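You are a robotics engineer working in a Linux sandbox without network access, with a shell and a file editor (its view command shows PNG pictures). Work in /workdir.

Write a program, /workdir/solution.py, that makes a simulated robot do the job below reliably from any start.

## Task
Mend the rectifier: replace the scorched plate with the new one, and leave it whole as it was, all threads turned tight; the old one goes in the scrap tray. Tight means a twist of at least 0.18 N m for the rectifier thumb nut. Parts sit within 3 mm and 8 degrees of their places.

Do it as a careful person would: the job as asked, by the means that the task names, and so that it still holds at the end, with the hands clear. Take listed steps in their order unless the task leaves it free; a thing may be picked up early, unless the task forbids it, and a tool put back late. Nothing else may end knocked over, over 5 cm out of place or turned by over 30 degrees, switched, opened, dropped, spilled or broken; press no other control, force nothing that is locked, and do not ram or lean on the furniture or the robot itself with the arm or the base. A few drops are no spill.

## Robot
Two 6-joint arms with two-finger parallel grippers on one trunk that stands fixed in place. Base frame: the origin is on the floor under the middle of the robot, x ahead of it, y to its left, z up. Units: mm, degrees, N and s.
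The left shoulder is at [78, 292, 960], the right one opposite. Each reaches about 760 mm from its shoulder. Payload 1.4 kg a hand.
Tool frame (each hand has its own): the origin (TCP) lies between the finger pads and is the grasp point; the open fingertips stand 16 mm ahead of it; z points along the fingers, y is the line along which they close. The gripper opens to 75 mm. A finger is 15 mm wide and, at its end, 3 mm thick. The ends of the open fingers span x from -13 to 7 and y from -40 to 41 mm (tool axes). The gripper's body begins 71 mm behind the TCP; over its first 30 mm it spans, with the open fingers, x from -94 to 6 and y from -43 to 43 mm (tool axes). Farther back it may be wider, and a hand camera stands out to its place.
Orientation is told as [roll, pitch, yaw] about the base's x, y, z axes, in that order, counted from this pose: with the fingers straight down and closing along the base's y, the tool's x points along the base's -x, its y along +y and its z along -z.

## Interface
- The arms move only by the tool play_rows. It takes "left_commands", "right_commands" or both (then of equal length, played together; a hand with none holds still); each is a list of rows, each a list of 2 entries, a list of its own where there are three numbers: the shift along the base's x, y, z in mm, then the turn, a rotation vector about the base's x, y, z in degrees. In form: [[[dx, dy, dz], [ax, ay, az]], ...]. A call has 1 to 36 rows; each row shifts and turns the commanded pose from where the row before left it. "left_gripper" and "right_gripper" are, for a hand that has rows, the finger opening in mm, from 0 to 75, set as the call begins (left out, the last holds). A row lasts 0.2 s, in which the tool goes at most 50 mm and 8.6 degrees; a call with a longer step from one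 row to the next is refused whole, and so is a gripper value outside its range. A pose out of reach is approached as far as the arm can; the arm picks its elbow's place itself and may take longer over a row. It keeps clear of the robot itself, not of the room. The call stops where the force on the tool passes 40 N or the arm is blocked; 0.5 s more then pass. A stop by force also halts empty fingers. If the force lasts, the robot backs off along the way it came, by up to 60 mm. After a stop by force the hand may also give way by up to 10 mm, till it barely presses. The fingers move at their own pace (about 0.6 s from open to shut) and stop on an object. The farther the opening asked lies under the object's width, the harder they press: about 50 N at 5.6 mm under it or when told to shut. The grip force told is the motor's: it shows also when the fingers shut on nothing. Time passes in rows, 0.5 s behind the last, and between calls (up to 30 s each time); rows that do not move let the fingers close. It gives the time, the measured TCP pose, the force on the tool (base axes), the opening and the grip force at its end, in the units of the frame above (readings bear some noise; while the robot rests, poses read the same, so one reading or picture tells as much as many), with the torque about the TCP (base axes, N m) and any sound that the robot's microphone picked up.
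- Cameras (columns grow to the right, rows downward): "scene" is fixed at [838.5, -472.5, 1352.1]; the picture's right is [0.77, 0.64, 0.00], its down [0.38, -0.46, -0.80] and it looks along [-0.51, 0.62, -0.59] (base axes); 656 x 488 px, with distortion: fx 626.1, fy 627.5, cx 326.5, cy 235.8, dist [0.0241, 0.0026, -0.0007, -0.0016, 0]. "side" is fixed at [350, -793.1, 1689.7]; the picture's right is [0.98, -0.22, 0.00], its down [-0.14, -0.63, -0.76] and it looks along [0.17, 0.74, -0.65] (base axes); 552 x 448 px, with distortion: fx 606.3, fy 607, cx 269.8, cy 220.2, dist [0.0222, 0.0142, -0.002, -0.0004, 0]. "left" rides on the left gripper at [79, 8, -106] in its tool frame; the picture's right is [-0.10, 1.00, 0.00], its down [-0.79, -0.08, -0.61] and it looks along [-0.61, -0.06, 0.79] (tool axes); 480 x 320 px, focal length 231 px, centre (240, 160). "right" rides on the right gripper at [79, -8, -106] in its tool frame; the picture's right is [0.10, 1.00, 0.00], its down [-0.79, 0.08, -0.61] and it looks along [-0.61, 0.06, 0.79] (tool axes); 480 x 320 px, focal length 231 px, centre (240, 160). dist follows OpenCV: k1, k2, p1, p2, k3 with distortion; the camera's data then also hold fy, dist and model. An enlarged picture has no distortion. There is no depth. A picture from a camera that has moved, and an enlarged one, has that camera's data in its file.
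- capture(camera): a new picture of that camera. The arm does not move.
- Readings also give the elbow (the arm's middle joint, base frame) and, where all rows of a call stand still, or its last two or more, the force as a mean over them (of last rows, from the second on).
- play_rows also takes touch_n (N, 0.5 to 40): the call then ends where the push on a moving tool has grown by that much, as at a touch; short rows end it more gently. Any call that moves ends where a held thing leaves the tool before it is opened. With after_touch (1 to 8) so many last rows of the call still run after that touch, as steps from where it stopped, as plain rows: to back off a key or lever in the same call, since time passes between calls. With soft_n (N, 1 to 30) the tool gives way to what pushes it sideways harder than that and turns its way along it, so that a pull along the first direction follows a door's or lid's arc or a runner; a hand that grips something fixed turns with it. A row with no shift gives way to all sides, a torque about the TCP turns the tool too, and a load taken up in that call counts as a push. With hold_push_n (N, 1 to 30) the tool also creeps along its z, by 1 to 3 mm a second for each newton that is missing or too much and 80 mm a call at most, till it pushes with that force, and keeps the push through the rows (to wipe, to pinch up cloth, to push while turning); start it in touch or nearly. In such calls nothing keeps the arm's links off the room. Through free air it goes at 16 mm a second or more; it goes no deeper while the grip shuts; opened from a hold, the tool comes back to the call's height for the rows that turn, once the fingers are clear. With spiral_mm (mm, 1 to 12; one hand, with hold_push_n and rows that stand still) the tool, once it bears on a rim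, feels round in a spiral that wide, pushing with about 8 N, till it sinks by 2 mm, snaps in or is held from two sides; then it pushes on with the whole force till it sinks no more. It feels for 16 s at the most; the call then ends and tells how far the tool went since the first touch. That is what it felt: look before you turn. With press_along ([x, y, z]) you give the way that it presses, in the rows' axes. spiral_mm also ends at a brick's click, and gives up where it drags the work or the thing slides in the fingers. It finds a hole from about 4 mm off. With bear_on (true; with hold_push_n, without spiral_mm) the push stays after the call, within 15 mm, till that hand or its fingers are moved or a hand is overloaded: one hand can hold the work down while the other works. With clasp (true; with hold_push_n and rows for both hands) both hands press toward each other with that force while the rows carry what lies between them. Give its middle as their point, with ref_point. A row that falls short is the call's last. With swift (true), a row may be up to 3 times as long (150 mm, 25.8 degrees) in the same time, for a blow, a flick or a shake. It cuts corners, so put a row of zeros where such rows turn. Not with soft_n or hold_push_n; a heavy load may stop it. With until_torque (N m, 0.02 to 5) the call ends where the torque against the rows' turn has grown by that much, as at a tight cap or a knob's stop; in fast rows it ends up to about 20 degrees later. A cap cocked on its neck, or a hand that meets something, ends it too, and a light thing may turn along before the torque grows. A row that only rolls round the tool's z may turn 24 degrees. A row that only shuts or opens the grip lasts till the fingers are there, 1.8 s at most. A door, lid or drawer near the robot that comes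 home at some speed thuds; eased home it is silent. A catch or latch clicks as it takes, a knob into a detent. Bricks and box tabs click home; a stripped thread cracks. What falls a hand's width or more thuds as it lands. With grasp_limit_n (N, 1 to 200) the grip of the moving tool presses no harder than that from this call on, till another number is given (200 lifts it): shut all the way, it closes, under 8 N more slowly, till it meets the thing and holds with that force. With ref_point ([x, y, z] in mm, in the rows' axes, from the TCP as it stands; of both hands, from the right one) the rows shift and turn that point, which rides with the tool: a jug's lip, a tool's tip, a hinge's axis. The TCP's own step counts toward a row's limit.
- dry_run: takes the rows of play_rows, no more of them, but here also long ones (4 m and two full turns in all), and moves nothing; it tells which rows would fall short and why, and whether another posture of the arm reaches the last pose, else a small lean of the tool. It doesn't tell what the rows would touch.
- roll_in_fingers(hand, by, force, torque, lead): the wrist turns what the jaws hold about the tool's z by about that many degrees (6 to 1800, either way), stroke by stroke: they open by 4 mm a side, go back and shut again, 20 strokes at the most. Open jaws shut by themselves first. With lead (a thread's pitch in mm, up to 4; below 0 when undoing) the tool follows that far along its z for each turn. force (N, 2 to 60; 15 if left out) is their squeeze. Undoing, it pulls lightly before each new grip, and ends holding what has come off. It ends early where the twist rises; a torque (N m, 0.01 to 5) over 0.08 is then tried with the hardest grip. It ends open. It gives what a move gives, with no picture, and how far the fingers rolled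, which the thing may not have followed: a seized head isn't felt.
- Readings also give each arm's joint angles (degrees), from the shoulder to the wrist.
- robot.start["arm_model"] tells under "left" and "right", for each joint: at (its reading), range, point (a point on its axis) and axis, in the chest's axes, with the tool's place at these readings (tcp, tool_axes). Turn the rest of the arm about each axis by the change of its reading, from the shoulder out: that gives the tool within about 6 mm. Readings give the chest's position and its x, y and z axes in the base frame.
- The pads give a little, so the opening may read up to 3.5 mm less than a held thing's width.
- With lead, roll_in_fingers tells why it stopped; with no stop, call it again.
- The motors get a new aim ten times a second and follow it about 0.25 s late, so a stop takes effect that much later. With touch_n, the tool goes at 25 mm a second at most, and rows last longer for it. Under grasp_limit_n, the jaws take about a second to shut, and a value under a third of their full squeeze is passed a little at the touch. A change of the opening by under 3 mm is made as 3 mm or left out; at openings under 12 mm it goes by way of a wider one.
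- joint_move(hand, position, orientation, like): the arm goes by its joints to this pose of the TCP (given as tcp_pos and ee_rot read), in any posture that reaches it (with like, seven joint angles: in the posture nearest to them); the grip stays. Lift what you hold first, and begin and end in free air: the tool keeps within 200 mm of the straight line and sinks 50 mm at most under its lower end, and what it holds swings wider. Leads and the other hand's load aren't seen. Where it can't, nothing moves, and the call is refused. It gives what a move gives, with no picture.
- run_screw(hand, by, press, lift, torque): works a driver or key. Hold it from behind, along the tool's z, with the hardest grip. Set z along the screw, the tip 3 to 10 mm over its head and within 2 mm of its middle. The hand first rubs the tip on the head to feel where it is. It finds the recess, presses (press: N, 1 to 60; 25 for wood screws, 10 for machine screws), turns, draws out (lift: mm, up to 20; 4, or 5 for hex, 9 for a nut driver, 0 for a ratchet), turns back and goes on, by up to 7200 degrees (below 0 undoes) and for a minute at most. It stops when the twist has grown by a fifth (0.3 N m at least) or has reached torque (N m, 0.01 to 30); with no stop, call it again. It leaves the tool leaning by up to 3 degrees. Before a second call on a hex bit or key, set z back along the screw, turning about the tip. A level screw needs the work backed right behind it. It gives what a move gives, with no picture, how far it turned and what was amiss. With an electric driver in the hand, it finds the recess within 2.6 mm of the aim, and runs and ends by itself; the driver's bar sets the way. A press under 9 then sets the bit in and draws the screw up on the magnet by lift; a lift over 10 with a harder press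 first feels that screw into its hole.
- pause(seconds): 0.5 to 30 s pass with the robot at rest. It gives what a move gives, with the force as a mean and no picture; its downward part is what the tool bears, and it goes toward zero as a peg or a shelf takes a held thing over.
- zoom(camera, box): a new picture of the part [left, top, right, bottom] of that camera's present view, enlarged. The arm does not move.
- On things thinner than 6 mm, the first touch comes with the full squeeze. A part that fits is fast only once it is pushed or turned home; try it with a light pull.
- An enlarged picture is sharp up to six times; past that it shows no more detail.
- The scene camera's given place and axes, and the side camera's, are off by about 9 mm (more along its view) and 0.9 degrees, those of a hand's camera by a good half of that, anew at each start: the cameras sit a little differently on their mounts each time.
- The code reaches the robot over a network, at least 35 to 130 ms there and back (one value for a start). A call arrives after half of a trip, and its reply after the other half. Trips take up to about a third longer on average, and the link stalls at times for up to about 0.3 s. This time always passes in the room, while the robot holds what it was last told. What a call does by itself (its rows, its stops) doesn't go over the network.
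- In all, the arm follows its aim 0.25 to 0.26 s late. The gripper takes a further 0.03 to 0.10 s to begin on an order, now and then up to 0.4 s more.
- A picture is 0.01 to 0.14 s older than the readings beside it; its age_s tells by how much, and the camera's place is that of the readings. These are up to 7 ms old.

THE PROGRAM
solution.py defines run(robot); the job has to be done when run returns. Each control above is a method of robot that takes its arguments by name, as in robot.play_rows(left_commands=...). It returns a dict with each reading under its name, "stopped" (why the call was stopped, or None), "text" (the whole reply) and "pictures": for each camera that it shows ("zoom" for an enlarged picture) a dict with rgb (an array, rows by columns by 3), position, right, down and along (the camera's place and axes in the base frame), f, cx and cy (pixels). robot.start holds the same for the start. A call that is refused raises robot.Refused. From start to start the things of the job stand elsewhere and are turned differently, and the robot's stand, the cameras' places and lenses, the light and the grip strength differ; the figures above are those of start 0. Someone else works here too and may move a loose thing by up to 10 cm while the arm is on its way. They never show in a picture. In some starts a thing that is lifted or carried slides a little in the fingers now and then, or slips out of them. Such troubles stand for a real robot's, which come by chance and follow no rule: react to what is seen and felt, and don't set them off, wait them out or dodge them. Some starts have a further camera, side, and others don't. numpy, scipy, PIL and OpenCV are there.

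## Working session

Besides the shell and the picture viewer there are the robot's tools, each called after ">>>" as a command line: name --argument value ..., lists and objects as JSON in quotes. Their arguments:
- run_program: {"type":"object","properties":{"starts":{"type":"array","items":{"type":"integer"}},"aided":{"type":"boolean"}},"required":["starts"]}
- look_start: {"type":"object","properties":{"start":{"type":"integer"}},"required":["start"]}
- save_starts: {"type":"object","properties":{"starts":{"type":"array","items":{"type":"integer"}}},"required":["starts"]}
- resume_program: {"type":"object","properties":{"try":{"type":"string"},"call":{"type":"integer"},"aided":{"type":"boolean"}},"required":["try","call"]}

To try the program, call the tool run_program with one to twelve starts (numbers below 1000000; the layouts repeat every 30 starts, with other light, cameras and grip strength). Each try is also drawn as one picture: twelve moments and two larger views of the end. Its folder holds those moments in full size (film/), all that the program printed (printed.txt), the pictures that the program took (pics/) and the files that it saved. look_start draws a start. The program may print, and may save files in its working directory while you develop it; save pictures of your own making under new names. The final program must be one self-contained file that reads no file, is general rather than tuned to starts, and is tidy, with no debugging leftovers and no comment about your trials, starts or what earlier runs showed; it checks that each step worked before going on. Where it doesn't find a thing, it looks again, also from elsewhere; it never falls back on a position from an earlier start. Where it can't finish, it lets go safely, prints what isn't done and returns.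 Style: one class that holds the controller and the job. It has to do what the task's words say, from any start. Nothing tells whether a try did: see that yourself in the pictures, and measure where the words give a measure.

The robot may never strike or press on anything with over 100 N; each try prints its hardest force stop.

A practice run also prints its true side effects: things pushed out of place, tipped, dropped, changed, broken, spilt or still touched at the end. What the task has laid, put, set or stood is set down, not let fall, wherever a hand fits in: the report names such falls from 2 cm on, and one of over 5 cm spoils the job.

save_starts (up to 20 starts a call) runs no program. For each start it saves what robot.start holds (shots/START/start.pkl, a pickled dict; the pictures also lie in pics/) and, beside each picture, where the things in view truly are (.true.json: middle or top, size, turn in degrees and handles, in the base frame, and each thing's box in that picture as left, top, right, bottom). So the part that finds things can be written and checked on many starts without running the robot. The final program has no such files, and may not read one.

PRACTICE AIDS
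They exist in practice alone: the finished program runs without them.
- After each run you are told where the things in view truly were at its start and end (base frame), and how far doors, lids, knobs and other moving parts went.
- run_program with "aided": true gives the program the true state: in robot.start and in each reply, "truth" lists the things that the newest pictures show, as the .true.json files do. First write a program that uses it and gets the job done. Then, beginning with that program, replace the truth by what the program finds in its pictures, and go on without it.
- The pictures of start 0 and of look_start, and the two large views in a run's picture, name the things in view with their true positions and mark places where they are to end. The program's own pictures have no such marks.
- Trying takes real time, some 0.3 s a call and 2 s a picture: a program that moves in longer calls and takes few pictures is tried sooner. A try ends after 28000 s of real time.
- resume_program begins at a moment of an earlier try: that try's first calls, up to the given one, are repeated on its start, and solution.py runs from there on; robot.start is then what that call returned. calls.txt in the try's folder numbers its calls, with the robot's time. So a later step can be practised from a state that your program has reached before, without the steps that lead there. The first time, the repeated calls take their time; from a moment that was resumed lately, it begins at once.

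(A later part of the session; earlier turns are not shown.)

>>> run_program --starts '[243,244,245,248,249,251,253,254,256,257,258,259]' --aided true

```text
start 243: the program ran to its end; ended at 989 s after 438 calls; force stops 1, the hardest at 40 N; side effects: none; picture: runs/040_start243/film.png
truly, at the start (base frame, mm): black lug middle [468.0, 199.0, 776.0], turned -45.0 degrees; rectifier plate middle [477.0, 209.0, 784.0], turned -45.0 degrees; plate spacer middle [477.0, 209.0, 792.0], turned -45.0 degrees; rectifier plate middle [477.0, 209.0, 800.0], turned -45.0 degrees; plate spacer middle [477.0, 209.0, 808.0], turned -45.0 degrees; new plate middle [368.0, 311.0, 760.0], turned -45.0 degrees; plate spacer middle [477.0, 209.0, 824.0], turned -45.0 degrees; rectifier plate middle [477.0, 209.0, 832.0], turned -45.0 degrees; red lug middle [468.0, 199.0, 840.0], turned -45.0 degrees; stack insulator middle [477.0, 209.0, 848.0], turned -45.0 degrees; pressure ring middle [477.0, 209.0, 856.0], turned -45.0 degrees; rectifier thumb nut middle [477.0, 209.0, 867.0], turned -45.0 degrees; scorched plate middle [477.0, 209.0, 816.0], turned -45.0 degrees; scrap top [555.0, 105.0, 744.0], turned -51.0 degrees; vacuum tube middle [442.0, 421.0, 787.0], turned -45.0 degrees; vacuum tube middle [407.0, 456.0, 785.0], turned -45.0 degrees
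truly, at the end (base frame, mm): black lug middle [468.0, 199.0, 776.0], turned -46.0 degrees; rectifier plate middle [478.0, 208.0, 784.0], turned -46.0 degrees; plate spacer middle [478.0, 208.0, 792.0], turned -46.0 degrees; rectifier plate middle [478.0, 208.0, 800.0], turned -46.0 degrees; plate spacer middle [477.0, 208.0, 808.0], turned -46.0 degrees; new plate middle [478.0, 208.0, 816.0], turned -46.0 degrees; plate spacer middle [477.0, 208.0, 824.0], turned -40.0 degrees; rectifier plate middle [477.0, 209.0, 832.0], turned -46.0 degrees; red lug middle [468.0, 199.0, 840.0], turned -46.0 degrees; stack insulator middle [478.0, 209.0, 848.0], turned -44.0 degrees; pressure ring middle [478.0, 209.0, 856.0], turned -39.0 degrees; rectifier thumb nut middle [478.0, 208.0, 867.0], turned -113.0 degrees; scorched plate middle [553.0, 108.0, 748.0], turned -22.0 degrees; scrap top [555.0, 105.0, 744.0], turned -51.0 degrees; plate rest middle [367.0, 311.0, 751.0], turned -45.0 degrees; rectifier block middle [478.0, 208.0, 809.0], turned -46.0 degrees
, -0.4, 4.1] T 0.14
 426  963.9       twist 0.24 aim -31.9 is -29.9 tip S[ -3.5   2.2 123.6]y-30 gap 24.7 F [-1.2, -0.4, 3.1] T 0.23
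 427  965.3     < tighten  -> False 
 428  968.9     tighten 120.2 52.6 -77.4 [..]
 430  972.2       twist 0.20 aim 92.1 is 93.8 tip S[  0.6  -3.5 123.7]y94 gap 24.7 F [-2.0, -0.3, 4.4] T 0.2
 431  974.0       twist 0.23 aim 86.1 is 87.8 tip S[ -0.1  -3.3 123.7]y88 gap 24.7 F [-1.3, -1.3, 4.7] T 0.23
 432  975.5       twist 0.39 aim 80.1 is 82.6 tip S[ -0.7  -3.3 123.8]y83 gap 24.7 F [-0.5, -0.3, 4.8] T 0.39
 433  976.9     < tighten  -> True 
 434  977.9     < release 44 -> None tip S[ -0.5  -3.4 124.5]y83 gap 43.7 F [-0.9, 0.4, 0.3] T 0.02
 434  977.9   inspect 7.5
 436  982.9     stack [477.2 207.6 741.2] d [-0.2  0.6  0.1] fix [ 0.1 -0.3 -0.4] yaw -45.5 (-1, 0, 1) q=0.91
 437  982.9     insp plate 40 -0.6 q=0.83
 437  982.9     insp plate 56 -0.2 q=0.84
 437  982.9     insp new plate 72 0.1 q=0.80
 437  982.9     insp plate 88 0.0 q=0.90
 437  982.9     insp red lug 96 -1.1 q=0.75
 437  982.9   < inspect  -> view 
 437  982.9   < see_on_stud view thumb nut -> S[  0.    0.  121.4]y-0 
 437  982.9 withdraw 
The rectifier is mended.
 438  988.8 END
====================================================================================================================================================================================================================================================================================================================================================================================================================================================================================================================================================================================================================================================================================================================================================================================================================================================================================================================================================================================================================================================================================================================================================================================================================================================================================================================================================

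start 244: the program ran to its end; ended at 376 s after 167 calls; force stops 0; side effects: none; picture: runs/040_start244/film.png
truly, at the start (base frame, mm): black lug middle [503.0, 93.0, 776.0], turned -45.0 degrees; rectifier plate middle [513.0, 103.0, 784.0], turned -45.0 degrees; rectifier plate middle [513.0, 103.0, 800.0], turned -45.0 degrees; new plate middle [403.0, 205.0, 760.0], turned -45.0 degrees; rectifier plate middle [513.0, 103.0, 832.0], turned -45.0 degrees; red lug middle [503.0, 93.0, 840.0], turned -45.0 degrees; stack insulator middle [513.0, 103.0, 848.0], turned -45.0 degrees; pressure ring middle [513.0, 103.0, 856.0], turned -45.0 degrees; rectifier thumb nut middle [513.0, 103.0, 867.0], turned -45.0 degrees; scorched plate middle [513.0, 103.0, 816.0], turned -45.0 degrees; scrap top [566.0, -52.0, 744.0], turned -33.0 degrees; plate rest middle [403.0, 205.0, 751.0], turned -45.0 degrees; vacuum tube middle [477.0, 315.0, 787.0], turned -45.0 degrees; vacuum tube middle [442.0, 350.0, 785.0], turned -45.0 degrees; vacuum tube middle [513.0, 279.0, 789.0], turned -45.0 degrees; rectifier block middle [513.0, 103.0, 809.0], turned -45.0 degrees
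truly, at the end (base frame, mm): black lug middle [503.0, 93.0, 776.0], turned -45.0 degrees; rectifier plate middle [513.0, 103.0, 784.0], turned -45.0 degrees; rectifier plate middle [513.0, 103.0, 800.0], turned -45.0 degrees; new plate middle [403.0, 205.0, 760.0], turned -45.0 degrees; rectifier plate middle [513.0, 103.0, 832.0], turned -45.0 degrees; red lug middle [503.0, 93.0, 840.0], turned -45.0 degrees; stack insulator middle [513.0, 103.0, 848.0], turned -45.0 degrees; pressure ring middle [513.0, 103.0, 856.0], turned -45.0 degrees; rectifier thumb nut middle [513.0, 103.0, 867.0], turned -45.0 degrees; scorched plate middle [513.0, 103.0, 816.0], turned -45.0 degrees; scrap top [566.0, -52.0, 744.0], turned -33.0 degrees; plate rest middle [403.0, 205.0, 751.0], turned -45.0 degrees; rectifier block middle [513.0, 103.0, 809.0], turned -45.0 degrees; vacuum tube middle [513.0, 279.0, 789.0], turned -45.0 degrees; vacuum tube middle [477.0, 315.0, 787.0], turned -45.0 degrees; vacuum tube middle [548.0, 244.0, 785.0], turned -45.0 degrees
.0
Trouble: the rectifier was not found
 116  266.7 recover 
 116  266.7   let_go 
 116  266.7 calibrate 
 116  266.7   find_stack 
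 125  284.3     stack [418.7 148.7 770.9] d [-1.9  0.8  1.8] fix [ 0. -0. -0.] yaw -44.7 None q=0.83
 141  318.9   XX find_stack  RuntimeError('the rectifier was not found') tip S[-217.5  -23.5  201.1]y27 gap 60.0 F [-0.5, 0.5, -0.3] T 0.01
 141  318.9 XX calibrate  RuntimeError('the rectifier was not found') tip S[-217.5  -23.5  201.1]y27 gap 60.0 F [-0.5, 0.5, -0.3] T 0.01
Trouble: the rectifier was not found
 141  318.9 recover 
 141  318.9   let_go 
 141  318.9 calibrate 
 141  318.9   find_stack 
 152  340.8     stack [421.2 147.6 769.8] d [-1.1  0.3  1.2] fix [ 0. -0. -0.] yaw -43.8 None q=0.80
 166  371.3   XX find_stack  RuntimeError('the rectifier was not found') tip S[-219.5  -24.6  200.9]y27 gap 60.0 F [-1.1, 0.3, -1.4] T 0.02
 166  371.3 XX calibrate  RuntimeError('the rectifier was not found') tip S[-219.5  -24.6  200.9]y27 gap 60.0 F [-1.1, 0.3, -1.4] T 0.02
Trouble: the rectifier was not found
 166  371.3 let_go 
 166  371.3 withdraw 
Not done: calibrate, survey bench, take apart, scrap old plate, put together, withdraw
 167  375.7 END
====================================================================================================================================================================================================================================================================================================================================================================================================================================================================================================================================================================================================================================================================================================================================================================================================================================================================================================================================================================================================================================================================================================================================================================================================================================================================================================================================================

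start 245: the program ran to its end; ended at 1044 s after 475 calls; force stops 0; side effects: none; picture: runs/040_start245/film.png
truly, at the start (base frame, mm): black lug middle [468.0, 128.0, 776.0], turned -45.0 degrees; rectifier plate middle [477.0, 138.0, 784.0], turned -45.0 degrees; plate spacer middle [477.0, 138.0, 792.0], turned -45.0 degrees; rectifier plate middle [477.0, 138.0, 800.0], turned -45.0 degrees; plate spacer middle [477.0, 138.0, 808.0], turned -45.0 degrees; new plate middle [368.0, 240.0, 760.0], turned -45.0 degrees; plate spacer middle [477.0, 138.0, 824.0], turned -45.0 degrees; rectifier plate middle [477.0, 138.0, 832.0], turned -45.0 degrees; red lug middle [468.0, 128.0, 840.0], turned -45.0 degrees; stack insulator middle [477.0, 138.0, 848.0], turned -45.0 degrees; pressure ring middle [477.0, 138.0, 856.0], turned -45.0 degrees; rectifier thumb nut middle [477.0, 138.0, 867.0], turned -45.0 degrees; scorched plate middle [477.0, 138.0, 816.0], turned -45.0 degrees; scrap top [575.0, -2.0, 744.0], turned -49.0 degrees; plate rest middle [368.0, 240.0, 751.0], turned -45.0 degrees; vacuum tube middle [442.0, 350.0, 787.0], turned -45.0 degrees
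truly, at the end (base frame, mm): black lug middle [468.0, 131.0, 776.0], turned -48.0 degrees; rectifier plate middle [478.0, 140.0, 784.0], turned -48.0 degrees; plate spacer middle [478.0, 140.0, 792.0], turned -48.0 degrees; rectifier plate middle [478.0, 140.0, 800.0], turned -48.0 degrees; plate spacer middle [478.0, 140.0, 808.0], turned -48.0 degrees; new plate middle [478.0, 139.0, 816.0], turned -48.0 degrees; plate spacer middle [478.0, 140.0, 824.0], turned -41.0 degrees; rectifier plate middle [478.0, 140.0, 832.0], turned -49.0 degrees; red lug middle [468.0, 131.0, 840.0], turned -49.0 degrees; stack insulator middle [478.0, 140.0, 848.0], turned -48.0 degrees; pressure ring middle [478.0, 140.0, 856.0], turned -42.0 degrees; rectifier thumb nut middle [478.0, 140.0, 867.0], turned 133.0 degrees; scorched plate middle [576.0, -1.0, 748.0], turned -31.0 degrees; scrap top [575.0, -3.0, 744.0], turned -49.0 degrees; plate rest middle [367.0, 241.0, 751.0], turned -45.0 degrees; rectifier block middle [478.0, 140.0, 809.0], turned -48.0 degrees
 [-2.4, -0.4, 1.9] T 0.25
 463 1020.2       twist 0.22 aim -41.2 is -39.0 tip S[ -3.2   3.4 121.7]y-39 gap 23.9 F [-0.3, -0.5, 2.4] T 0.22
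 464 1021.6     < tighten  -> False 
 465 1025.2     tighten 120 44.0 -86.0 [..]
 467 1028.0       twist 0.26 aim 82.8 is 84.8 tip S[ -1.7  -0.7 124. ]y85 gap 24.3 F [-1.3, -0.2, 4.5] T 0.26
 468 1029.5       twist 0.37 aim 76.8 is 79.2 tip S[ -1.8  -0.2 124. ]y79 gap 24.3 F [0.5, 1.0, 4.8] T 0.37
 469 1031.3       twist 0.40 aim 70.8 is 73.3 tip S[ -1.9  -0.8 123.9]y73 gap 23.9 F [-1.1, -0.9, 3.6] T 0.4
 470 1032.7     < tighten  -> True 
 471 1033.7     < release 44 -> None tip S[ -2.   -0.4 124.4]y74 gap 44.1 F [-0.8, -0.5, -0.6] T 0.03
 471 1033.7   inspect 7.5
 473 1038.3     stack [479.5 139.8 742.3] d [0.4 3.2 0. ] fix [-0.1 -1.  -0.1] yaw -44.8 (-1, 0, 1) q=0.87
 474 1038.3     insp plate 40 -2.9 q=0.87
 474 1038.3     insp plate 56 -0.2 q=0.91
 474 1038.3     insp new plate 72 -0.3 q=0.89
 474 1038.3     insp plate 88 -0.6 q=0.93
 474 1038.3     insp red lug 96 -0.8 q=0.78
 474 1038.3   < inspect  -> view 
 474 1038.3   < see_on_stud view thumb nut -> S[  0.   0. 120.]y-0 
 474 1038.3 withdraw 
The rectifier is mended.
 475 1044.2 END
====================================================================================================================================================================================================================================================================================================================================================================================================================================================================================================================================================================================================================================================================================================================================================================================================================================================================================================================================================================================================================================================================================================================================================================================================================================================================================================================================================

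start 248: the program ran to its end; ended at 1058 s after 477 calls; force stops 0; side effects: none; picture: runs/040_start248/film.png
truly, at the start (base frame, mm): black lug middle [538.0, 129.0, 776.0], turned -45.0 degrees; rectifier plate middle [548.0, 138.0, 784.0], turned -45.0 degrees; plate spacer middle [548.0, 138.0, 792.0], turned -45.0 degrees; rectifier plate middle [548.0, 138.0, 800.0], turned -45.0 degrees; plate spacer middle [548.0, 138.0, 808.0], turned -45.0 degrees; new plate middle [438.0, 241.0, 760.0], turned -45.0 degrees; plate spacer middle [548.0, 138.0, 824.0], turned -45.0 degrees; rectifier plate middle [548.0, 138.0, 832.0], turned -45.0 degrees; red lug middle [538.0, 129.0, 840.0], turned -45.0 degrees; stack insulator middle [548.0, 138.0, 848.0], turned -45.0 degrees; pressure ring middle [548.0, 138.0, 856.0], turned -45.0 degrees; rectifier thumb nut middle [548.0, 138.0, 867.0], turned -45.0 degrees; scorched plate middle [548.0, 138.0, 816.0], turned -45.0 degrees; scrap top [684.0, 31.0, 744.0], turned -50.0 degrees; plate rest middle [438.0, 241.0, 751.0], turned -45.0 degrees; vacuum tube middle [513.0, 350.0, 787.0], turned -45.0 degrees
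truly, at the end (base frame, mm): black lug middle [538.0, 129.0, 776.0], turned -45.0 degrees; rectifier plate middle [548.0, 138.0, 784.0], turned -45.0 degrees; plate spacer middle [548.0, 138.0, 792.0], turned -45.0 degrees; rectifier plate middle [548.0, 138.0, 800.0], turned -45.0 degrees; plate spacer middle [548.0, 138.0, 808.0], turned -44.0 degrees; new plate middle [547.0, 138.0, 816.0], turned -45.0 degrees; plate spacer middle [548.0, 138.0, 824.0], turned -39.0 degrees; rectifier plate middle [548.0, 139.0, 832.0], turned -46.0 degrees; red lug middle [538.0, 129.0, 840.0], turned -46.0 degrees; stack insulator middle [548.0, 139.0, 848.0], turned -44.0 degrees; pressure ring middle [548.0, 139.0, 856.0], turned -40.0 degrees; rectifier thumb nut middle [548.0, 138.0, 867.0], turned -110.0 degrees; scorched plate middle [676.0, 32.0, 748.0], turned -2.0 degrees; scrap top [684.0, 31.0, 744.0], turned -50.0 degrees; plate rest middle [436.0, 241.0, 751.0], turned -45.0 degrees; rectifier block middle [548.0, 138.0, 809.0], turned -45.0 degrees
.1
 467 1039.3       twist 0.18 aim 54.1 is 55.3 tip S[ -1.6  -2.5 124.2]y55 gap 24.5 F [1.8, -1.7, 4.0] T 0.17
 468 1041.2       twist 0.10 aim 48.1 is 49.4 tip S[ -1.5  -2.8 124.2]y49 gap 24.5 F [0.5, -0.2, 4.2] T 0.1
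 469 1043.0       twist 0.27 aim 42.1 is 43.9 tip S[ -1.8  -2.6 124.2]y44 gap 24.5 F [-3.1, 1.3, 2.6] T 0.28
 470 1044.8       twist 0.32 aim 36.1 is 38.3 tip S[ -1.7  -2.8 124.1]y38 gap 24.5 F [-2.7, 1.5, 3.1] T 0.33
 471 1046.4       twist 0.38 aim 30.1 is 32.9 tip S[ -2.1  -1.8 124.2]y33 gap 24.5 F [-1.8, 0.2, 3.7] T 0.38
 472 1047.8     < tighten  -> True 
 473 1048.8     < release 44 -> None tip S[ -2.1  -2.  125.2]y33 gap 44.5 F [-0.4, -0.5, 0.5] T 0.03
 473 1048.8   inspect 7.5
 475 1052.0     stack [547.6 138.6 740.8] d [0.1 0.6 0.4] fix [-0.1 -0.3 -0.7] yaw -45.4 (-1, 0, 1) q=0.87
 476 1052.0     insp plate 40 -0.3 q=0.80
 476 1052.0     insp plate 56 0.1 q=0.80
 476 1052.0     insp new plate 72 0.0 q=0.79
 476 1052.0     insp plate 88 -0.2 q=0.86
 476 1052.0     insp red lug 96 -2.2 q=0.80
 476 1052.0   < inspect  -> view 
 476 1052.0   < see_on_stud view thumb nut -> S[  0.    0.  120.2]y-0 
 476 1052.0 withdraw 
The rectifier is mended.
 477 1057.9 END
====================================================================================================================================================================================================================================================================================================================================================================================================================================================================================================================================================================================================================================================================================================================================================================================================================================================================================================================================================================================================================================================================================================================================================================================================================================================================================================================================================

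start 249: the program ran to its end; ended at 1067 s after 459 calls; force stops 0; side effects: none; picture: runs/040_start249/film.png
truly, at the start (base frame, mm): black lug middle [503.0, 164.0, 776.0], turned -45.0 degrees; rectifier plate middle [513.0, 173.0, 784.0], turned -45.0 degrees; plate spacer middle [513.0, 173.0, 792.0], turned -45.0 degrees; rectifier plate middle [513.0, 173.0, 800.0], turned -45.0 degrees; plate spacer middle [513.0, 173.0, 808.0], turned -45.0 degrees; new plate middle [403.0, 276.0, 760.0], turned -45.0 degrees; plate spacer middle [513.0, 173.0, 824.0], turned -45.0 degrees; rectifier plate middle [513.0, 173.0, 832.0], turned -45.0 degrees; red lug middle [503.0, 164.0, 840.0], turned -45.0 degrees; stack insulator middle [513.0, 173.0, 848.0], turned -45.0 degrees; pressure ring middle [513.0, 173.0, 856.0], turned -45.0 degrees; rectifier thumb nut middle [513.0, 173.0, 867.0], turned -45.0 degrees; scorched plate middle [513.0, 173.0, 816.0], turned -45.0 degrees; scrap top [458.0, 66.0, 744.0], turned -43.0 degrees; plate rest middle [403.0, 276.0, 751.0], turned -45.0 degrees; vacuum tube middle [477.0, 385.0, 787.0], turned -45.0 degrees
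truly, at the end (base frame, mm): black lug middle [503.0, 163.0, 776.0], turned -46.0 degrees; rectifier plate middle [513.0, 173.0, 784.0], turned -46.0 degrees; plate spacer middle [513.0, 173.0, 792.0], turned -46.0 degrees; rectifier plate middle [513.0, 173.0, 800.0], turned -46.0 degrees; plate spacer middle [513.0, 173.0, 808.0], turned -46.0 degrees; new plate middle [512.0, 173.0, 816.0], turned -46.0 degrees; plate spacer middle [513.0, 173.0, 824.0], turned -37.0 degrees; rectifier plate middle [513.0, 173.0, 832.0], turned -46.0 degrees; red lug middle [502.0, 164.0, 840.0], turned -47.0 degrees; stack insulator middle [513.0, 173.0, 848.0], turned -41.0 degrees; pressure ring middle [513.0, 173.0, 856.0], turned -41.0 degrees; rectifier thumb nut middle [513.0, 173.0, 867.0], turned -105.0 degrees; scorched plate middle [457.0, 69.0, 748.0], turned -30.0 degrees; scrap top [458.0, 66.0, 744.0], turned -43.0 degrees; plate rest middle [402.0, 276.0, 751.0], turned -45.0 degrees; rectifier block middle [513.0, 173.0, 809.0], turned -45.0 degrees
.1 F [0.8, 0.1, 4.8] T 0.21
 447 1040.7     < tighten  -> False 
 448 1044.6     tighten 120.5 49.3 -80.7 [..]
 450 1047.4       twist 0.19 aim 89.6 is 90.6 tip S[  0.   -1.3 126.5]y91 gap 24.5 F [0.6, -0.5, 5.6] T 0.19
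 451 1049.1       twist 0.21 aim 83.6 is 85.2 tip S[  0.2  -1.6 126.3]y85 gap 24.1 F [1.8, -1.3, 6.0] T 0.21
 452 1051.0       twist 0.35 aim 77.6 is 79.5 tip S[ -0.5  -1.2 126.1]y80 gap 24.3 F [0.8, -1.0, 3.3] T 0.35
 453 1052.9       twist 0.39 aim 71.6 is 74.0 tip S[ -0.4  -1.2 126.1]y74 gap 24.3 F [-2.1, 0.5, 2.2] T 0.39
 454 1054.4     < tighten  -> True 
 455 1055.5     < release 44 -> None tip S[ -0.3  -1.9 126.4]y74 gap 44.4 F [-1.2, 0.1, -0.1] T 0.04
 455 1055.5   inspect 7.5
 457 1060.3     stack [513.4 171.6 741.9] d [0.3 0.6 0.2] fix [-0.1 -0.3 -0.4] yaw -46.4 (-1, 0, 1) q=0.92
 458 1060.3     insp plate 40 -0.4 q=0.88
 458 1060.3     insp plate 56 -0.0 q=0.88
 458 1060.3     insp new plate 72 0.1 q=0.88
 458 1060.3     insp plate 88 -0.6 q=0.91
 458 1060.3     insp red lug 96 -1.9 q=0.84
 458 1060.3   < inspect  -> view 
 458 1060.3   < see_on_stud view thumb nut -> S[  0.    0.  119.9]y0 
 458 1060.3 withdraw 
The rectifier is mended.
 459 1066.7 END
====================================================================================================================================================================================================================================================================================================================================================================================================================================================================================================================================================================================================================================================================================================================================================================================================================================================================================================================================================================================================================================================================================================================================================================================================================================================================================================================================================

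start 251: the program ran to its end; ended at 1084 s after 494 calls; force stops 0; side effects: none; picture: runs/040_start251/film.png
truly, at the start (base frame, mm): black lug middle [503.0, 93.0, 776.0], turned -45.0 degrees; rectifier plate middle [513.0, 103.0, 784.0], turned -45.0 degrees; plate spacer middle [513.0, 103.0, 792.0], turned -45.0 degrees; rectifier plate middle [513.0, 103.0, 800.0], turned -45.0 degrees; plate spacer middle [513.0, 103.0, 808.0], turned -45.0 degrees; new plate middle [403.0, 205.0, 760.0], turned -45.0 degrees; plate spacer middle [513.0, 103.0, 824.0], turned -45.0 degrees; rectifier plate middle [513.0, 103.0, 832.0], turned -45.0 degrees; red lug middle [503.0, 93.0, 840.0], turned -45.0 degrees; stack insulator middle [513.0, 103.0, 848.0], turned -45.0 degrees; pressure ring middle [513.0, 103.0, 856.0], turned -45.0 degrees; rectifier thumb nut middle [513.0, 103.0, 867.0], turned -45.0 degrees; scorched plate middle [513.0, 103.0, 816.0], turned -45.0 degrees; scrap top [611.0, -49.0, 744.0], turned -69.0 degrees; plate rest middle [403.0, 205.0, 751.0], turned -45.0 degrees; vacuum tube middle [442.0, 350.0, 785.0], turned -45.0 degrees
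truly, at the end (base frame, mm): black lug middle [504.0, 94.0, 776.0], turned -45.0 degrees; rectifier plate middle [513.0, 103.0, 784.0], turned -45.0 degrees; plate spacer middle [513.0, 103.0, 792.0], turned -45.0 degrees; rectifier plate middle [513.0, 103.0, 800.0], turned -45.0 degrees; plate spacer middle [513.0, 103.0, 808.0], turned -45.0 degrees; new plate middle [513.0, 102.0, 816.0], turned -45.0 degrees; plate spacer middle [513.0, 102.0, 824.0], turned -38.0 degrees; rectifier plate middle [513.0, 102.0, 832.0], turned -46.0 degrees; red lug middle [504.0, 93.0, 840.0], turned -45.0 degrees; stack insulator middle [513.0, 103.0, 848.0], turned -48.0 degrees; pressure ring middle [513.0, 102.0, 856.0], turned -39.0 degrees; rectifier thumb nut middle [513.0, 103.0, 867.0], turned -101.0 degrees; scorched plate middle [608.0, -48.0, 748.0], turned -34.0 degrees; scrap top [611.0, -49.0, 744.0], turned -69.0 degrees; plate rest middle [401.0, 206.0, 751.0], turned -45.0 degrees; vacuum tube middle [513.0, 280.0, 789.0], turned -45.0 degrees
.6, -0.7, 3.4] T 0.16
 482 1060.0       twist 0.12 aim -41.2 is -39.1 tip S[ -2.5   1.1 124.8]y-39 gap 24.8 F [-0.5, -0.3, 4.1] T 0.12
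 483 1061.6       twist 0.22 aim -45.2 is -43.1 tip S[ -2.6   2.2 124.8]y-43 gap 24.8 F [0.7, -1.1, 6.1] T 0.22
 484 1063.0     < tighten  -> False 
 485 1066.7     tighten 120.3 41.3 -88.7 [..]
 487 1069.4       twist 0.32 aim 78.8 is 80.9 tip S[ -1.4  -1.5 126. ]y81 gap 24.3 F [-1.1, 0.2, 4.2] T 0.32
 488 1071.2       twist 0.39 aim 72.8 is 75.4 tip S[ -1.4  -1.6 126. ]y75 gap 24.3 F [-0.3, 0.2, 5.0] T 0.39
 489 1072.6     < tighten  -> True 
 490 1073.6     < release 44 -> None tip S[ -1.3  -2.  126.5]y76 gap 44.3 F [0.2, -0.6, 0.3] T 0.0
 490 1073.6   inspect 7.5
 492 1078.5     stack [514.2 101.2 741.3] d [0.4 1.1 0.2] fix [-0.1 -0.7 -0.4] yaw -43.5 (-1, 0, 1) q=0.90
 493 1078.5     insp plate 40 -0.2 q=0.87
 493 1078.5     insp plate 56 0.1 q=0.87
 493 1078.5     insp new plate 72 -0.1 q=0.86
 493 1078.5     insp plate 88 -0.5 q=0.89
 493 1078.5     insp red lug 96 -0.5 q=0.82
 493 1078.5   < inspect  -> view 
 493 1078.5   < see_on_stud view thumb nut -> S[  0.    0.  119.9]y-0 
 493 1078.5 withdraw 
The rectifier is mended.
 494 1084.1 END
====================================================================================================================================================================================================================================================================================================================================================================================================================================================================================================================================================================================================================================================================================================================================================================================================================================================================================================================================================================================================================================================================================================================================================================================================================================================================================================================================================

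start 253: the program ran to its end; ended at 1020 s after 451 calls; force stops 0; side effects: none; picture: runs/040_start253/film.png
truly, at the start (base frame, mm): black lug middle [468.0, 199.0, 776.0], turned -45.0 degrees; rectifier plate middle [477.0, 209.0, 784.0], turned -45.0 degrees; plate spacer middle [477.0, 209.0, 792.0], turned -45.0 degrees; rectifier plate middle [477.0, 209.0, 800.0], turned -45.0 degrees; plate spacer middle [477.0, 209.0, 808.0], turned -45.0 degrees; new plate middle [368.0, 311.0, 760.0], turned -45.0 degrees; plate spacer middle [477.0, 209.0, 824.0], turned -45.0 degrees; rectifier plate middle [477.0, 209.0, 832.0], turned -45.0 degrees; red lug middle [468.0, 199.0, 840.0], turned -45.0 degrees; stack insulator middle [477.0, 209.0, 848.0], turned -45.0 degrees; pressure ring middle [477.0, 209.0, 856.0], turned -45.0 degrees; rectifier thumb nut middle [477.0, 209.0, 867.0], turned -45.0 degrees; scorched plate middle [477.0, 209.0, 816.0], turned -45.0 degrees; scrap top [593.0, 80.0, 744.0], turned -31.0 degrees; plate rest middle [368.0, 311.0, 751.0], turned -45.0 degrees; vacuum tube middle [442.0, 421.0, 787.0], turned -45.0 degrees
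truly, at the end (base frame, mm): black lug middle [467.0, 199.0, 776.0], turned -45.0 degrees; rectifier plate middle [477.0, 209.0, 784.0], turned -45.0 degrees; plate spacer middle [477.0, 209.0, 792.0], turned -45.0 degrees; rectifier plate middle [477.0, 209.0, 800.0], turned -45.0 degrees; plate spacer middle [477.0, 209.0, 808.0], turned -46.0 degrees; new plate middle [477.0, 208.0, 816.0], turned -46.0 degrees; plate spacer middle [477.0, 209.0, 824.0], turned -40.0 degrees; rectifier plate middle [477.0, 209.0, 832.0], turned -46.0 degrees; red lug middle [467.0, 199.0, 840.0], turned -46.0 degrees; stack insulator middle [477.0, 209.0, 848.0], turned -48.0 degrees; pressure ring middle [477.0, 208.0, 856.0], turned -55.0 degrees; rectifier thumb nut middle [477.0, 209.0, 867.0], turned -102.0 degrees; scorched plate middle [580.0, 83.0, 748.0], turned -23.0 degrees; scrap top [593.0, 80.0, 744.0], turned -31.0 degrees; plate rest middle [365.0, 310.0, 751.0], turned -45.0 degrees; rectifier block middle [477.0, 209.0, 809.0], turned -45.0 degrees
9, -1.2, 0.3] T 0.23
 439  994.7     < tighten  -> False 
 440  998.3     tighten 120.3 53.2 -76.8 [..]
 442 1001.1       twist 0.16 aim 91.8 is 92.6 tip S[ -0.3  -2.  124.3]y93 gap 24.4 F [-0.3, -0.6, 5.8] T 0.16
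 443 1003.0       twist 0.24 aim 85.8 is 87.3 tip S[ -0.9  -1.5 123.9]y87 gap 24.2 F [-0.4, 0.0, 5.0] T 0.24
 444 1004.8       twist 0.31 aim 79.8 is 81.7 tip S[ -0.9  -1.4 124. ]y82 gap 24.3 F [-0.3, -0.2, 4.9] T 0.31
 445 1006.6       twist 0.39 aim 73.8 is 76.1 tip S[ -1.3  -1.  123.9]y76 gap 24.3 F [-0.1, -2.0, 5.6] T 0.39
 446 1008.0     < tighten  -> True 
 447 1009.0     < release 44 -> None tip S[ -0.7  -1.7 124.1]y76 gap 44.3 F [-0.5, 0.8, -0.7] T 0.03
 447 1009.0   inspect 7.5
 449 1013.9     stack [475.9 213.3 741.4] d [-0.8  0.8 -0. ] fix [ 0.1 -0.4 -0.3] yaw -44.5 (-1, 0, 1) q=0.91
 450 1013.9     insp plate 40 -0.5 q=0.86
 450 1013.9     insp plate 56 -0.2 q=0.88
 450 1013.9     insp new plate 72 0.0 q=0.89
 450 1013.9     insp plate 88 -0.3 q=0.91
 450 1013.9     insp red lug 96 -0.6 q=0.84
 450 1013.9   < inspect  -> view 
 450 1013.9   < see_on_stud view thumb nut -> S[  0.    0.  119.9]y-0 
 450 1013.9 withdraw 
The rectifier is mended.
 451 1019.7 END
====================================================================================================================================================================================================================================================================================================================================================================================================================================================================================================================================================================================================================================================================================================================================================================================================================================================================================================================================================================================================================================================================================================================================================================================================================================================================================================================================================

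start 254: the program ran to its end; ended at 1147 s after 847 calls; force stops 0; side effects: none; picture: runs/040_start254/film.png
truly, at the start (base frame, mm): black lug middle [432.0, 93.0, 776.0], turned -45.0 degrees; rectifier plate middle [442.0, 103.0, 784.0], turned -45.0 degrees; plate spacer middle [442.0, 103.0, 792.0], turned -45.0 degrees; rectifier plate middle [442.0, 103.0, 800.0], turned -45.0 degrees; plate spacer middle [442.0, 103.0, 808.0], turned -45.0 degrees; new plate middle [332.0, 205.0, 760.0], turned -45.0 degrees; plate spacer middle [442.0, 103.0, 824.0], turned -45.0 degrees; rectifier plate middle [442.0, 103.0, 832.0], turned -45.0 degrees; red lug middle [432.0, 93.0, 840.0], turned -45.0 degrees; stack insulator middle [442.0, 103.0, 848.0], turned -45.0 degrees; pressure ring middle [442.0, 103.0, 856.0], turned -45.0 degrees; rectifier thumb nut middle [442.0, 103.0, 867.0], turned -45.0 degrees; scorched plate middle [442.0, 103.0, 816.0], turned -45.0 degrees; scrap top [510.0, -83.0, 744.0], turned -17.0 degrees; vacuum tube middle [407.0, 315.0, 787.0], turned -45.0 degrees; vacuum tube middle [371.0, 350.0, 785.0], turned -45.0 degrees
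truly, at the end (base frame, mm): black lug middle [432.0, 93.0, 776.0], turned -45.0 degrees; rectifier plate middle [442.0, 103.0, 784.0], turned -45.0 degrees; plate spacer middle [442.0, 103.0, 792.0], turned -45.0 degrees; rectifier plate middle [442.0, 103.0, 799.0], turned -45.0 degrees; plate spacer middle [442.0, 103.0, 807.0], turned -45.0 degrees; new plate middle [332.0, 205.0, 760.0], turned -45.0 degrees; plate spacer middle [220.0, 74.0, 747.0], turned 66.0 degrees; rectifier plate middle [358.0, 12.0, 744.0], turned -45.0 degrees; red lug middle [341.0, 62.0, 744.0], turned -44.0 degrees; stack insulator middle [310.0, 93.0, 744.0], turned -67.0 degrees; pressure ring middle [258.0, 103.0, 744.0], turned -96.0 degrees; rectifier thumb nut middle [270.0, 154.0, 747.0], turned -117.0 degrees; scorched plate middle [442.0, 103.0, 815.0], turned -45.0 degrees; scrap top [510.0, -83.0, 744.0], turned -17.0 degrees; plate rest middle [332.0, 205.0, 751.0], turned -45.0 degrees; vacuum tube middle [442.0, 279.0, 789.0], turned -45.0 degrees
nch spacer 100 False S[180.   60.9   0. ]y19 -> S[125.3  32.7  -8.2]y19 q=0.37
 839 1133.8     bench spacer 100 False S[231.3 -90.7   0. ]y19 -> S[ 297.7 -111.7    7.6]y19 q=0.43
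 841 1140.3     bench spacer 100 False S[18.8 38.   0. ]y19 -> S[24.2 43.2 -6.4]y19 q=0.46
 842 1140.3     bench spacer 100 False S[  70.1 -113.5    0. ]y19 -> S[ 191.2 -146.5   -8.5]y19 q=0.45
 843 1140.3     bench spacer 100 False S[170.4  89.3   0. ]y19 -> S[222.1 113.5  24.3]y19 q=0.39
 844 1140.3     bench spacer 100 False S[221.6 -62.2   0. ]y19 -> S[ 181.  -147.4   -0.4]y19 q=0.39
 845 1140.3     bench spacer 100 False S[ 121.4 -265.1    0. ]y19 -> S[ 190.  -146.6   -8.1]y19 q=0.37
 846 1140.3     bench spacer 100 False S[ 272.9 -213.8    0. ]y19 -> S[ 295.2 -255.4   -0.7]y19 q=0.47
 846 1140.3   XX find spacer RuntimeError('the spacer was not found') tip S[  42.4 -122.5  160.6]y18 gap 38.3 F [-0.4, 0.0, 0.0] T -0.01
 846 1140.3 XX recover  RuntimeError('the spacer was not found') tip S[  42.4 -122.5  160.6]y18 gap 38.3 F [-0.4, 0.0, 0.0] T -0.01
Trouble: the spacer was not found
 846 1140.3 let_go 
 846 1140.3 withdraw 
Not done: take apart, scrap old plate, put together, withdraw
 847 1147.4 END
====================================================================================================================================================================================================================================================================================================================================================================================================================================================================================================================================================================================================================================================================================================================================================================================================================================================================================================================================================================================================================================================================================================================================================================================================================================================================================================================================================

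start 256: the program ran to its end; ended at 1062 s after 460 calls; force stops 0; side effects: none; picture: runs/040_start256/film.png
truly, at the start (base frame, mm): black lug middle [397.0, 58.0, 776.0], turned -45.0 degrees; rectifier plate middle [407.0, 67.0, 784.0], turned -45.0 degrees; rectifier plate middle [407.0, 67.0, 800.0], turned -45.0 degrees; new plate middle [297.0, 170.0, 760.0], turned -45.0 degrees; rectifier plate middle [407.0, 67.0, 832.0], turned -45.0 degrees; red lug middle [397.0, 58.0, 840.0], turned -45.0 degrees; stack insulator middle [407.0, 67.0, 848.0], turned -45.0 degrees; pressure ring middle [407.0, 67.0, 856.0], turned -45.0 degrees; rectifier thumb nut middle [407.0, 67.0, 867.0], turned -45.0 degrees; scorched plate middle [407.0, 67.0, 816.0], turned -45.0 degrees; scrap top [474.0, -119.0, 744.0], turned -29.0 degrees; vacuum tube middle [371.0, 279.0, 787.0], turned -45.0 degrees; vacuum tube middle [406.0, 244.0, 789.0], turned -45.0 degrees; plate rest middle [297.0, 170.0, 751.0], turned -45.0 degrees; vacuum tube middle [336.0, 315.0, 785.0], turned -45.0 degrees; vacuum tube middle [442.0, 209.0, 785.0], turned -45.0 degrees
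truly, at the end (base frame, mm): black lug middle [397.0, 58.0, 776.0], turned -45.0 degrees; rectifier plate middle [407.0, 68.0, 784.0], turned -45.0 degrees; rectifier plate middle [407.0, 68.0, 800.0], turned -45.0 degrees; new plate middle [406.0, 68.0, 816.0], turned -45.0 degrees; rectifier plate middle [406.0, 68.0, 832.0], turned -46.0 degrees; red lug middle [396.0, 58.0, 840.0], turned -46.0 degrees; stack insulator middle [407.0, 67.0, 848.0], turned -45.0 degrees; pressure ring middle [407.0, 67.0, 856.0], turned -45.0 degrees; rectifier thumb nut middle [406.0, 67.0, 867.0], turned -92.0 degrees; scorched plate middle [463.0, -105.0, 748.0], turned -28.0 degrees; scrap top [474.0, -119.0, 744.0], turned -29.0 degrees; plate rest middle [298.0, 171.0, 751.0], turned -45.0 degrees; vacuum tube middle [406.0, 244.0, 789.0], turned -45.0 degrees; vacuum tube middle [371.0, 279.0, 787.0], turned -45.0 degrees; vacuum tube middle [442.0, 209.0, 785.0], turned -45.0 degrees; rectifier block middle [406.0, 67.0, 809.0], turned -45.0 degrees
truly, parts that move: winder spindle turns from 0 (shut) to 360 (open) degrees: 0 at the start, 0 to 0 on the way, 0 at the end; counter reset key slides from 0 (shut) to 2 (open) mm: -0 at the start, -0 to -0 on the way, -0 at the end; winder crank turns from 0 (shut) to 360 (open) degrees: 0 at the start, 0 to 0 on the way, 0 at the end
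S[ -1.1  -3.9 125.5]y74 (2.5,2.5,2.2) -> None tip S[ -1.7  -5.3 125.8]y74 gap 44.2 F [-1.2, 1.6, -0.4] T -0.01
 451 1043.5       twist 0.13 aim 68.3 is 69.6 tip S[ -2.   -4.3 124.6]y70 gap 24.2 F [-2.1, 0.7, 4.6] T 0.14
 452 1045.2       twist 0.30 aim 62.3 is 64.1 tip S[ -2.3  -4.2 124.6]y64 gap 24.4 F [-1.8, 0.2, 4.5] T 0.3
 453 1047.0       twist 0.35 aim 56.3 is 58.6 tip S[ -2.8  -3.8 124.5]y59 gap 24.4 F [-1.7, 0.1, 5.4] T 0.35
 454 1048.9       twist 0.45 aim 50.3 is 53.0 tip S[ -3.   -4.1 124.5]y53 gap 24.4 F [-1.3, 0.8, 4.2] T 0.45
 455 1050.4     < tighten  -> True 
 456 1051.4     < release 44 -> None tip S[ -3.1  -4.5 125.3]y53 gap 44.5 F [-1.1, 0.0, -1.1] T 0.01
 456 1051.4   inspect 7.5
 458 1055.5     stack [405.2  61.2 743.7] d [0.6 1.1 0.1] fix [-0.3 -0.6 -0.2] yaw -43.9 (-1, 0, 1) q=0.92
 459 1055.5     insp plate 40 -0.5 q=0.89
 459 1055.5     insp plate 56 -0.1 q=0.87
 459 1055.5     insp new plate 72 0.1 q=0.86
 459 1055.5     insp plate 88 -0.8 q=0.91
 459 1055.5     insp red lug 96 -1.9 q=0.83
 459 1055.5   < inspect  -> view 
 459 1055.5   < see_on_stud view thumb nut -> S[  0.    0.  119.9]y-0 
 459 1055.5 withdraw 
The rectifier is mended.
 460 1061.7 END
=================================================================================================================================================================================================================================================================================================================================================================================================================================================================================================================================================================================================================================================================================================================================================================================================================================================================================================================================================================================================================================================================================================================================================================================================================================================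===================================================================================================

start 257: the program ran to its end; ended at 1005 s after 442 calls; force stops 0; side effects: none; picture: runs/040_start257/film.png
truly, at the start (base frame, mm): black lug middle [397.0, 58.0, 776.0], turned -45.0 degrees; rectifier plate middle [407.0, 67.0, 784.0], turned -45.0 degrees; rectifier plate middle [407.0, 67.0, 800.0], turned -45.0 degrees; new plate middle [297.0, 170.0, 760.0], turned -45.0 degrees; rectifier plate middle [407.0, 67.0, 832.0], turned -45.0 degrees; red lug middle [397.0, 58.0, 840.0], turned -45.0 degrees; stack insulator middle [407.0, 67.0, 848.0], turned -45.0 degrees; pressure ring middle [407.0, 67.0, 856.0], turned -45.0 degrees; rectifier thumb nut middle [407.0, 67.0, 867.0], turned -45.0 degrees; scorched plate middle [407.0, 67.0, 816.0], turned -45.0 degrees; scrap top [468.0, -73.0, 744.0], turned -65.0 degrees; vacuum tube middle [371.0, 279.0, 787.0], turned -45.0 degrees; vacuum tube middle [407.0, 244.0, 789.0], turned -45.0 degrees; vacuum tube middle [336.0, 315.0, 785.0], turned -45.0 degrees; vacuum tube middle [442.0, 209.0, 785.0], turned -45.0 degrees; plate rest middle [297.0, 170.0, 751.0], turned -45.0 degrees
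truly, at the end (base frame, mm): black lug middle [396.0, 57.0, 776.0], turned -45.0 degrees; rectifier plate middle [406.0, 67.0, 784.0], turned -45.0 degrees; rectifier plate middle [406.0, 67.0, 800.0], turned -45.0 degrees; new plate middle [405.0, 66.0, 816.0], turned -45.0 degrees; rectifier plate middle [406.0, 67.0, 832.0], turned -47.0 degrees; red lug middle [395.0, 58.0, 840.0], turned -49.0 degrees; stack insulator middle [406.0, 67.0, 848.0], turned -44.0 degrees; pressure ring middle [406.0, 67.0, 856.0], turned -40.0 degrees; rectifier thumb nut middle [406.0, 66.0, 867.0], turned -91.0 degrees; scorched plate middle [467.0, -72.0, 748.0], turned -43.0 degrees; scrap top [468.0, -73.0, 744.0], turned -65.0 degrees; plate rest middle [297.0, 170.0, 751.0], turned -45.0 degrees; vacuum tube middle [407.0, 244.0, 789.0], turned -45.0 degrees; vacuum tube middle [371.0, 279.0, 787.0], turned -45.0 degrees; vacuum tube middle [442.0, 209.0, 785.0], turned -45.0 degrees; rectifier block middle [406.0, 66.0, 809.0], turned -45.0 degrees
truly, parts that move: winder spindle turns from 0 (shut) to 360 (open) degrees: 0 at the start, 0 to 0 on the way, 0 at the end; counter reset key slides from 0 (shut) to 2 (open) mm: -0 at the start, -0 to -0 on the way, -0 at the end
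S[ -0.9   2.4 124.1]y-51 gap 24.2 F [-2.1, 0.0, 3.1] T 0.23
 431  983.0     < tighten  -> False 
 433  986.7     stack [405.5  65.2 741.8] d [-0.1 -0.   0. ] fix [ 0.1 -0.  -0.1] yaw -45.3 (-1, 0, 1) q=0.93
 433  986.7     < see_on_stud view thumb nut -> S[  0.    0.  120.5]y-0 
 433  986.7     tighten 120.5 31.1 -98.9 [..]
 435  991.4       twist 0.24 aim 70.3 is 73.0 tip S[ -0.2  -2.3 125.5]y73 gap 24.6 F [-0.2, -0.8, 5.3] T 0.24
 436  993.2       twist 0.42 aim 64.3 is 67.8 tip S[ -0.5  -2.1 125.5]y68 gap 24.6 F [-0.5, -0.1, 5.0] T 0.42
 437  994.6     < tighten  -> True 
 438  995.6     < release 44 -> None tip S[  0.4  -3.7 126.3]y69 gap 43.8 F [-0.9, 1.3, 0.0] T -0.01
 438  995.6   inspect 7.5
 440 1000.0     stack [405.8  65.9 741.8] d [0.2 0.8 0.1] fix [-0.1 -0.4 -0.2] yaw -45.3 (-1, 0, 1) q=0.90
 441 1000.0     insp plate 40 -0.1 q=0.85
 441 1000.0     insp plate 56 -0.1 q=0.86
 441 1000.0     insp new plate 72 -0.1 q=0.85
 441 1000.0     insp plate 88 -1.6 q=0.91
 441 1000.0     insp red lug 96 -4.6 q=0.76
 441 1000.0   < inspect  -> view 
 441 1000.0   < see_on_stud view thumb nut -> S[  0.    0.  119.7]y0 
 441 1000.0 withdraw 
The rectifier is mended.
 442 1005.4 END
=================================================================================================================================================================================================================================================================================================================================================================================================================================================================================================================================================================================================================================================================================================================================================================================================================================================================================================================================================================================================================================================================================================================================================================================================================================================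===================================================================================================

start 258: the program ran to its end; ended at 1016 s after 449 calls; force stops 0; side effects: none; picture: runs/040_start258/film.png
truly, at the start (base frame, mm): black lug middle [468.0, 129.0, 776.0], turned -45.0 degrees; rectifier plate middle [477.0, 138.0, 784.0], turned -45.0 degrees; rectifier plate middle [477.0, 138.0, 800.0], turned -45.0 degrees; new plate middle [368.0, 241.0, 760.0], turned -45.0 degrees; rectifier plate middle [477.0, 138.0, 832.0], turned -45.0 degrees; red lug middle [468.0, 129.0, 840.0], turned -45.0 degrees; stack insulator middle [477.0, 138.0, 848.0], turned -45.0 degrees; pressure ring middle [477.0, 138.0, 856.0], turned -45.0 degrees; rectifier thumb nut middle [477.0, 138.0, 867.0], turned -45.0 degrees; scorched plate middle [477.0, 138.0, 816.0], turned -45.0 degrees; scrap top [574.0, 38.0, 744.0], turned -30.0 degrees; plate rest middle [368.0, 241.0, 751.0], turned -45.0 degrees; vacuum tube middle [477.0, 315.0, 789.0], turned -45.0 degrees; vacuum tube middle [442.0, 350.0, 787.0], turned -45.0 degrees; vacuum tube middle [406.0, 386.0, 785.0], turned -45.0 degrees; vacuum tube middle [513.0, 280.0, 785.0], turned -45.0 degrees
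truly, at the end (base frame, mm): black lug middle [468.0, 129.0, 776.0], turned -45.0 degrees; rectifier plate middle [477.0, 138.0, 784.0], turned -45.0 degrees; rectifier plate middle [477.0, 138.0, 800.0], turned -45.0 degrees; new plate middle [478.0, 138.0, 816.0], turned -45.0 degrees; rectifier plate middle [478.0, 138.0, 832.0], turned -45.0 degrees; red lug middle [468.0, 129.0, 840.0], turned -46.0 degrees; stack insulator middle [477.0, 138.0, 848.0], turned -44.0 degrees; pressure ring middle [478.0, 139.0, 856.0], turned -41.0 degrees; rectifier thumb nut middle [477.0, 138.0, 867.0], turned -103.0 degrees; scorched plate middle [561.0, 40.0, 748.0], turned -27.0 degrees; scrap top [574.0, 38.0, 744.0], turned -30.0 degrees; plate rest middle [368.0, 241.0, 751.0], turned -45.0 degrees; rectifier block middle [477.0, 138.0, 809.0], turned -45.0 degrees; vacuum tube middle [477.0, 315.0, 789.0], turned -45.0 degrees; vacuum tube middle [513.0, 280.0, 785.0], turned -45.0 degrees; vacuum tube middle [442.0, 350.0, 787.0], turned -45.0 degrees
truly, parts that move: winder spindle turns from 0 (shut) to 360 (open) degrees: 0 at the start, 0 to 0 on the way, 0 at the end; counter reset key slides from 0 (shut) to 2 (open) mm: -0 at the start, -0 to -0 on the way, -0 at the end
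35  987.8     < tighten  -> False 
 436  991.6     tighten 120.3 43.3 -86.7 [..]
 439  997.4       < settle S[ -0.1  -4.  125.3]y88 (2.5,2.5,2.2) -> None tip S[ -1.   -4.5 125.4]y88 gap 43.8 F [-0.6, 0.7, -1.0] T 0.03
 441 1000.0       twist 0.32 aim 82.4 is 84.2 tip S[ -1.2  -3.9 124.7]y84 gap 24.2 F [-1.6, -0.2, 5.1] T 0.32
 442 1001.8       twist 0.34 aim 76.4 is 78.0 tip S[ -2.   -3.8 124.3]y78 gap 24.2 F [-2.7, -1.3, 4.9] T 0.34
 443 1003.4       twist 0.43 aim 70.4 is 72.8 tip S[ -2.3  -3.9 124.2]y73 gap 24.2 F [-0.6, -1.3, 4.7] T 0.42
 444 1004.8     < tighten  -> True 
 445 1005.8     < release 44 -> None tip S[ -2.3  -3.9 125.1]y73 gap 44.2 F [-1.3, 0.7, -1.5] T 0.0
 445 1005.8   inspect 7.5
 447 1010.5     stack [477.4 132.5 741.1] d [0.2 0.8 0.1] fix [-0.  -0.4 -0.1] yaw -45.2 (-1, 0, 1) q=0.91
 448 1010.5     insp plate 40 -0.5 q=0.84
 448 1010.5     insp plate 56 0.0 q=0.88
 448 1010.5     insp new plate 72 0.2 q=0.87
 448 1010.5     insp plate 88 -0.4 q=0.89
 448 1010.5     insp red lug 96 -2.3 q=0.80
 448 1010.5   < inspect  -> view 
 448 1010.5   < see_on_stud view thumb nut -> S[  0.    0.  120.6]y-0 
 448 1010.5 withdraw 
The rectifier is mended.
 449 1016.3 END
=================================================================================================================================================================================================================================================================================================================================================================================================================================================================================================================================================================================================================================================================================================================================================================================================================================================================================================================================================================================================================================================================================================================================================================================================================================================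===================================================================================================

start 259: the program ran to its end; ended at 1060 s after 475 calls; force stops 0; side effects: none; picture: runs/040_start259/film.png
truly, at the start (base frame, mm): black lug middle [432.0, 22.0, 776.0], turned -45.0 degrees; rectifier plate middle [442.0, 32.0, 784.0], turned -45.0 degrees; rectifier plate middle [442.0, 32.0, 800.0], turned -45.0 degrees; new plate middle [332.0, 134.0, 760.0], turned -45.0 degrees; rectifier plate middle [442.0, 32.0, 832.0], turned -45.0 degrees; red lug middle [432.0, 22.0, 840.0], turned -45.0 degrees; stack insulator middle [442.0, 32.0, 848.0], turned -45.0 degrees; pressure ring middle [442.0, 32.0, 856.0], turned -45.0 degrees; rectifier thumb nut middle [442.0, 32.0, 867.0], turned -45.0 degrees; scorched plate middle [442.0, 32.0, 816.0], turned -45.0 degrees; scrap top [543.0, -115.0, 744.0], turned -73.0 degrees; plate rest middle [332.0, 134.0, 751.0], turned -45.0 degrees; vacuum tube middle [406.0, 244.0, 787.0], turned -45.0 degrees; vacuum tube middle [371.0, 279.0, 785.0], turned -45.0 degrees; vacuum tube middle [442.0, 209.0, 789.0], turned -45.0 degrees; vacuum tube middle [477.0, 173.0, 785.0], turned -45.0 degrees
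truly, at the end (base frame, mm): black lug middle [433.0, 23.0, 776.0], turned -46.0 degrees; rectifier plate middle [442.0, 33.0, 784.0], turned -46.0 degrees; rectifier plate middle [442.0, 33.0, 800.0], turned -46.0 degrees; new plate middle [443.0, 32.0, 816.0], turned -46.0 degrees; rectifier plate middle [443.0, 32.0, 832.0], turned -46.0 degrees; red lug middle [433.0, 23.0, 840.0], turned -47.0 degrees; stack insulator middle [443.0, 32.0, 848.0], turned -58.0 degrees; pressure ring middle [443.0, 32.0, 856.0], turned -38.0 degrees; rectifier thumb nut middle [442.0, 32.0, 867.0], turned -99.0 degrees; scorched plate middle [540.0, -114.0, 748.0], turned -31.0 degrees; scrap top [543.0, -115.0, 744.0], turned -73.0 degrees; plate rest middle [331.0, 135.0, 751.0], turned -45.0 degrees; vacuum tube middle [442.0, 209.0, 789.0], turned -45.0 degrees; vacuum tube middle [406.0, 244.0, 787.0], turned -45.0 degrees; vacuum tube middle [477.0, 173.0, 785.0], turned -45.0 degrees; rectifier block middle [442.0, 32.0, 809.0], turned -46.0 degrees
truly, parts that move: winder spindle turns from 0 (shut) to 360 (open) degrees: 0 at the start, 0 to 0 on the way, 0 at the end; counter reset key slides from 0 (shut) to 2 (open) mm: -0 at the start, -0 to -0 on the way, -0 at the end; winder crank turns from 0 (shut) to 360 (open) degrees: 0 at the start, 0 to 0 on the way, 0 at the end
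5 1040.4       twist 0.18 aim 69.4 is 70.8 tip S[ -2.4  -3.5 125.9]y71 gap 24.2 F [0.5, 0.4, 5.5] T 0.18
 466 1042.3       twist 0.26 aim 63.4 is 65.2 tip S[ -2.7  -3.5 125.7]y65 gap 24.2 F [-1.2, 0.5, 4.6] T 0.26
 467 1044.1       twist 0.27 aim 57.4 is 59.5 tip S[ -3.1  -4.1 125.8]y60 gap 24.2 F [0.4, 0.0, 6.0] T 0.27
 468 1045.9       twist 0.35 aim 51.4 is 53.9 tip S[ -3.4  -3.7 125.7]y54 gap 24.2 F [-1.2, -0.1, 5.4] T 0.35
 469 1047.8       twist 0.46 aim 45.4 is 48.4 tip S[ -3.5  -3.7 125.7]y48 gap 24.2 F [-0.9, 0.3, 4.6] T 0.46
 470 1049.4     < tighten  -> True 
 471 1050.4     < release 44 -> None tip S[ -2.9  -3.8 126.2]y48 gap 44.2 F [-2.9, 0.8, -1.0] T -0.01
 471 1050.4   inspect 7.5
 473 1054.2     stack [443.3  32.4 741.5] d [-0.4  0.2  0.1] fix [ 0.2 -0.1 -0.3] yaw -45.3 (-1, 0, 1) q=0.92
 474 1054.2     insp plate 40 -0.9 q=0.87
 474 1054.2     insp plate 56 -0.0 q=0.88
 474 1054.2     insp new plate 72 -0.0 q=0.88
 474 1054.2     insp plate 88 -0.7 q=0.91
 474 1054.2     insp red lug 96 -0.8 q=0.80
 474 1054.2   < inspect  -> view 
 474 1054.2   < see_on_stud view thumb nut -> S[  0.    0.  120.5]y-0 
 474 1054.2 withdraw 
The rectifier is mended.
 475 1059.8 END
=================================================================================================================================================================================================================================================================================================================================================================================================================================================================================================================================================================================================================================================================================================================================================================================================================================================================================================================================================================================================================================================================================================================================================================================================================================================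===================================================================================================
```

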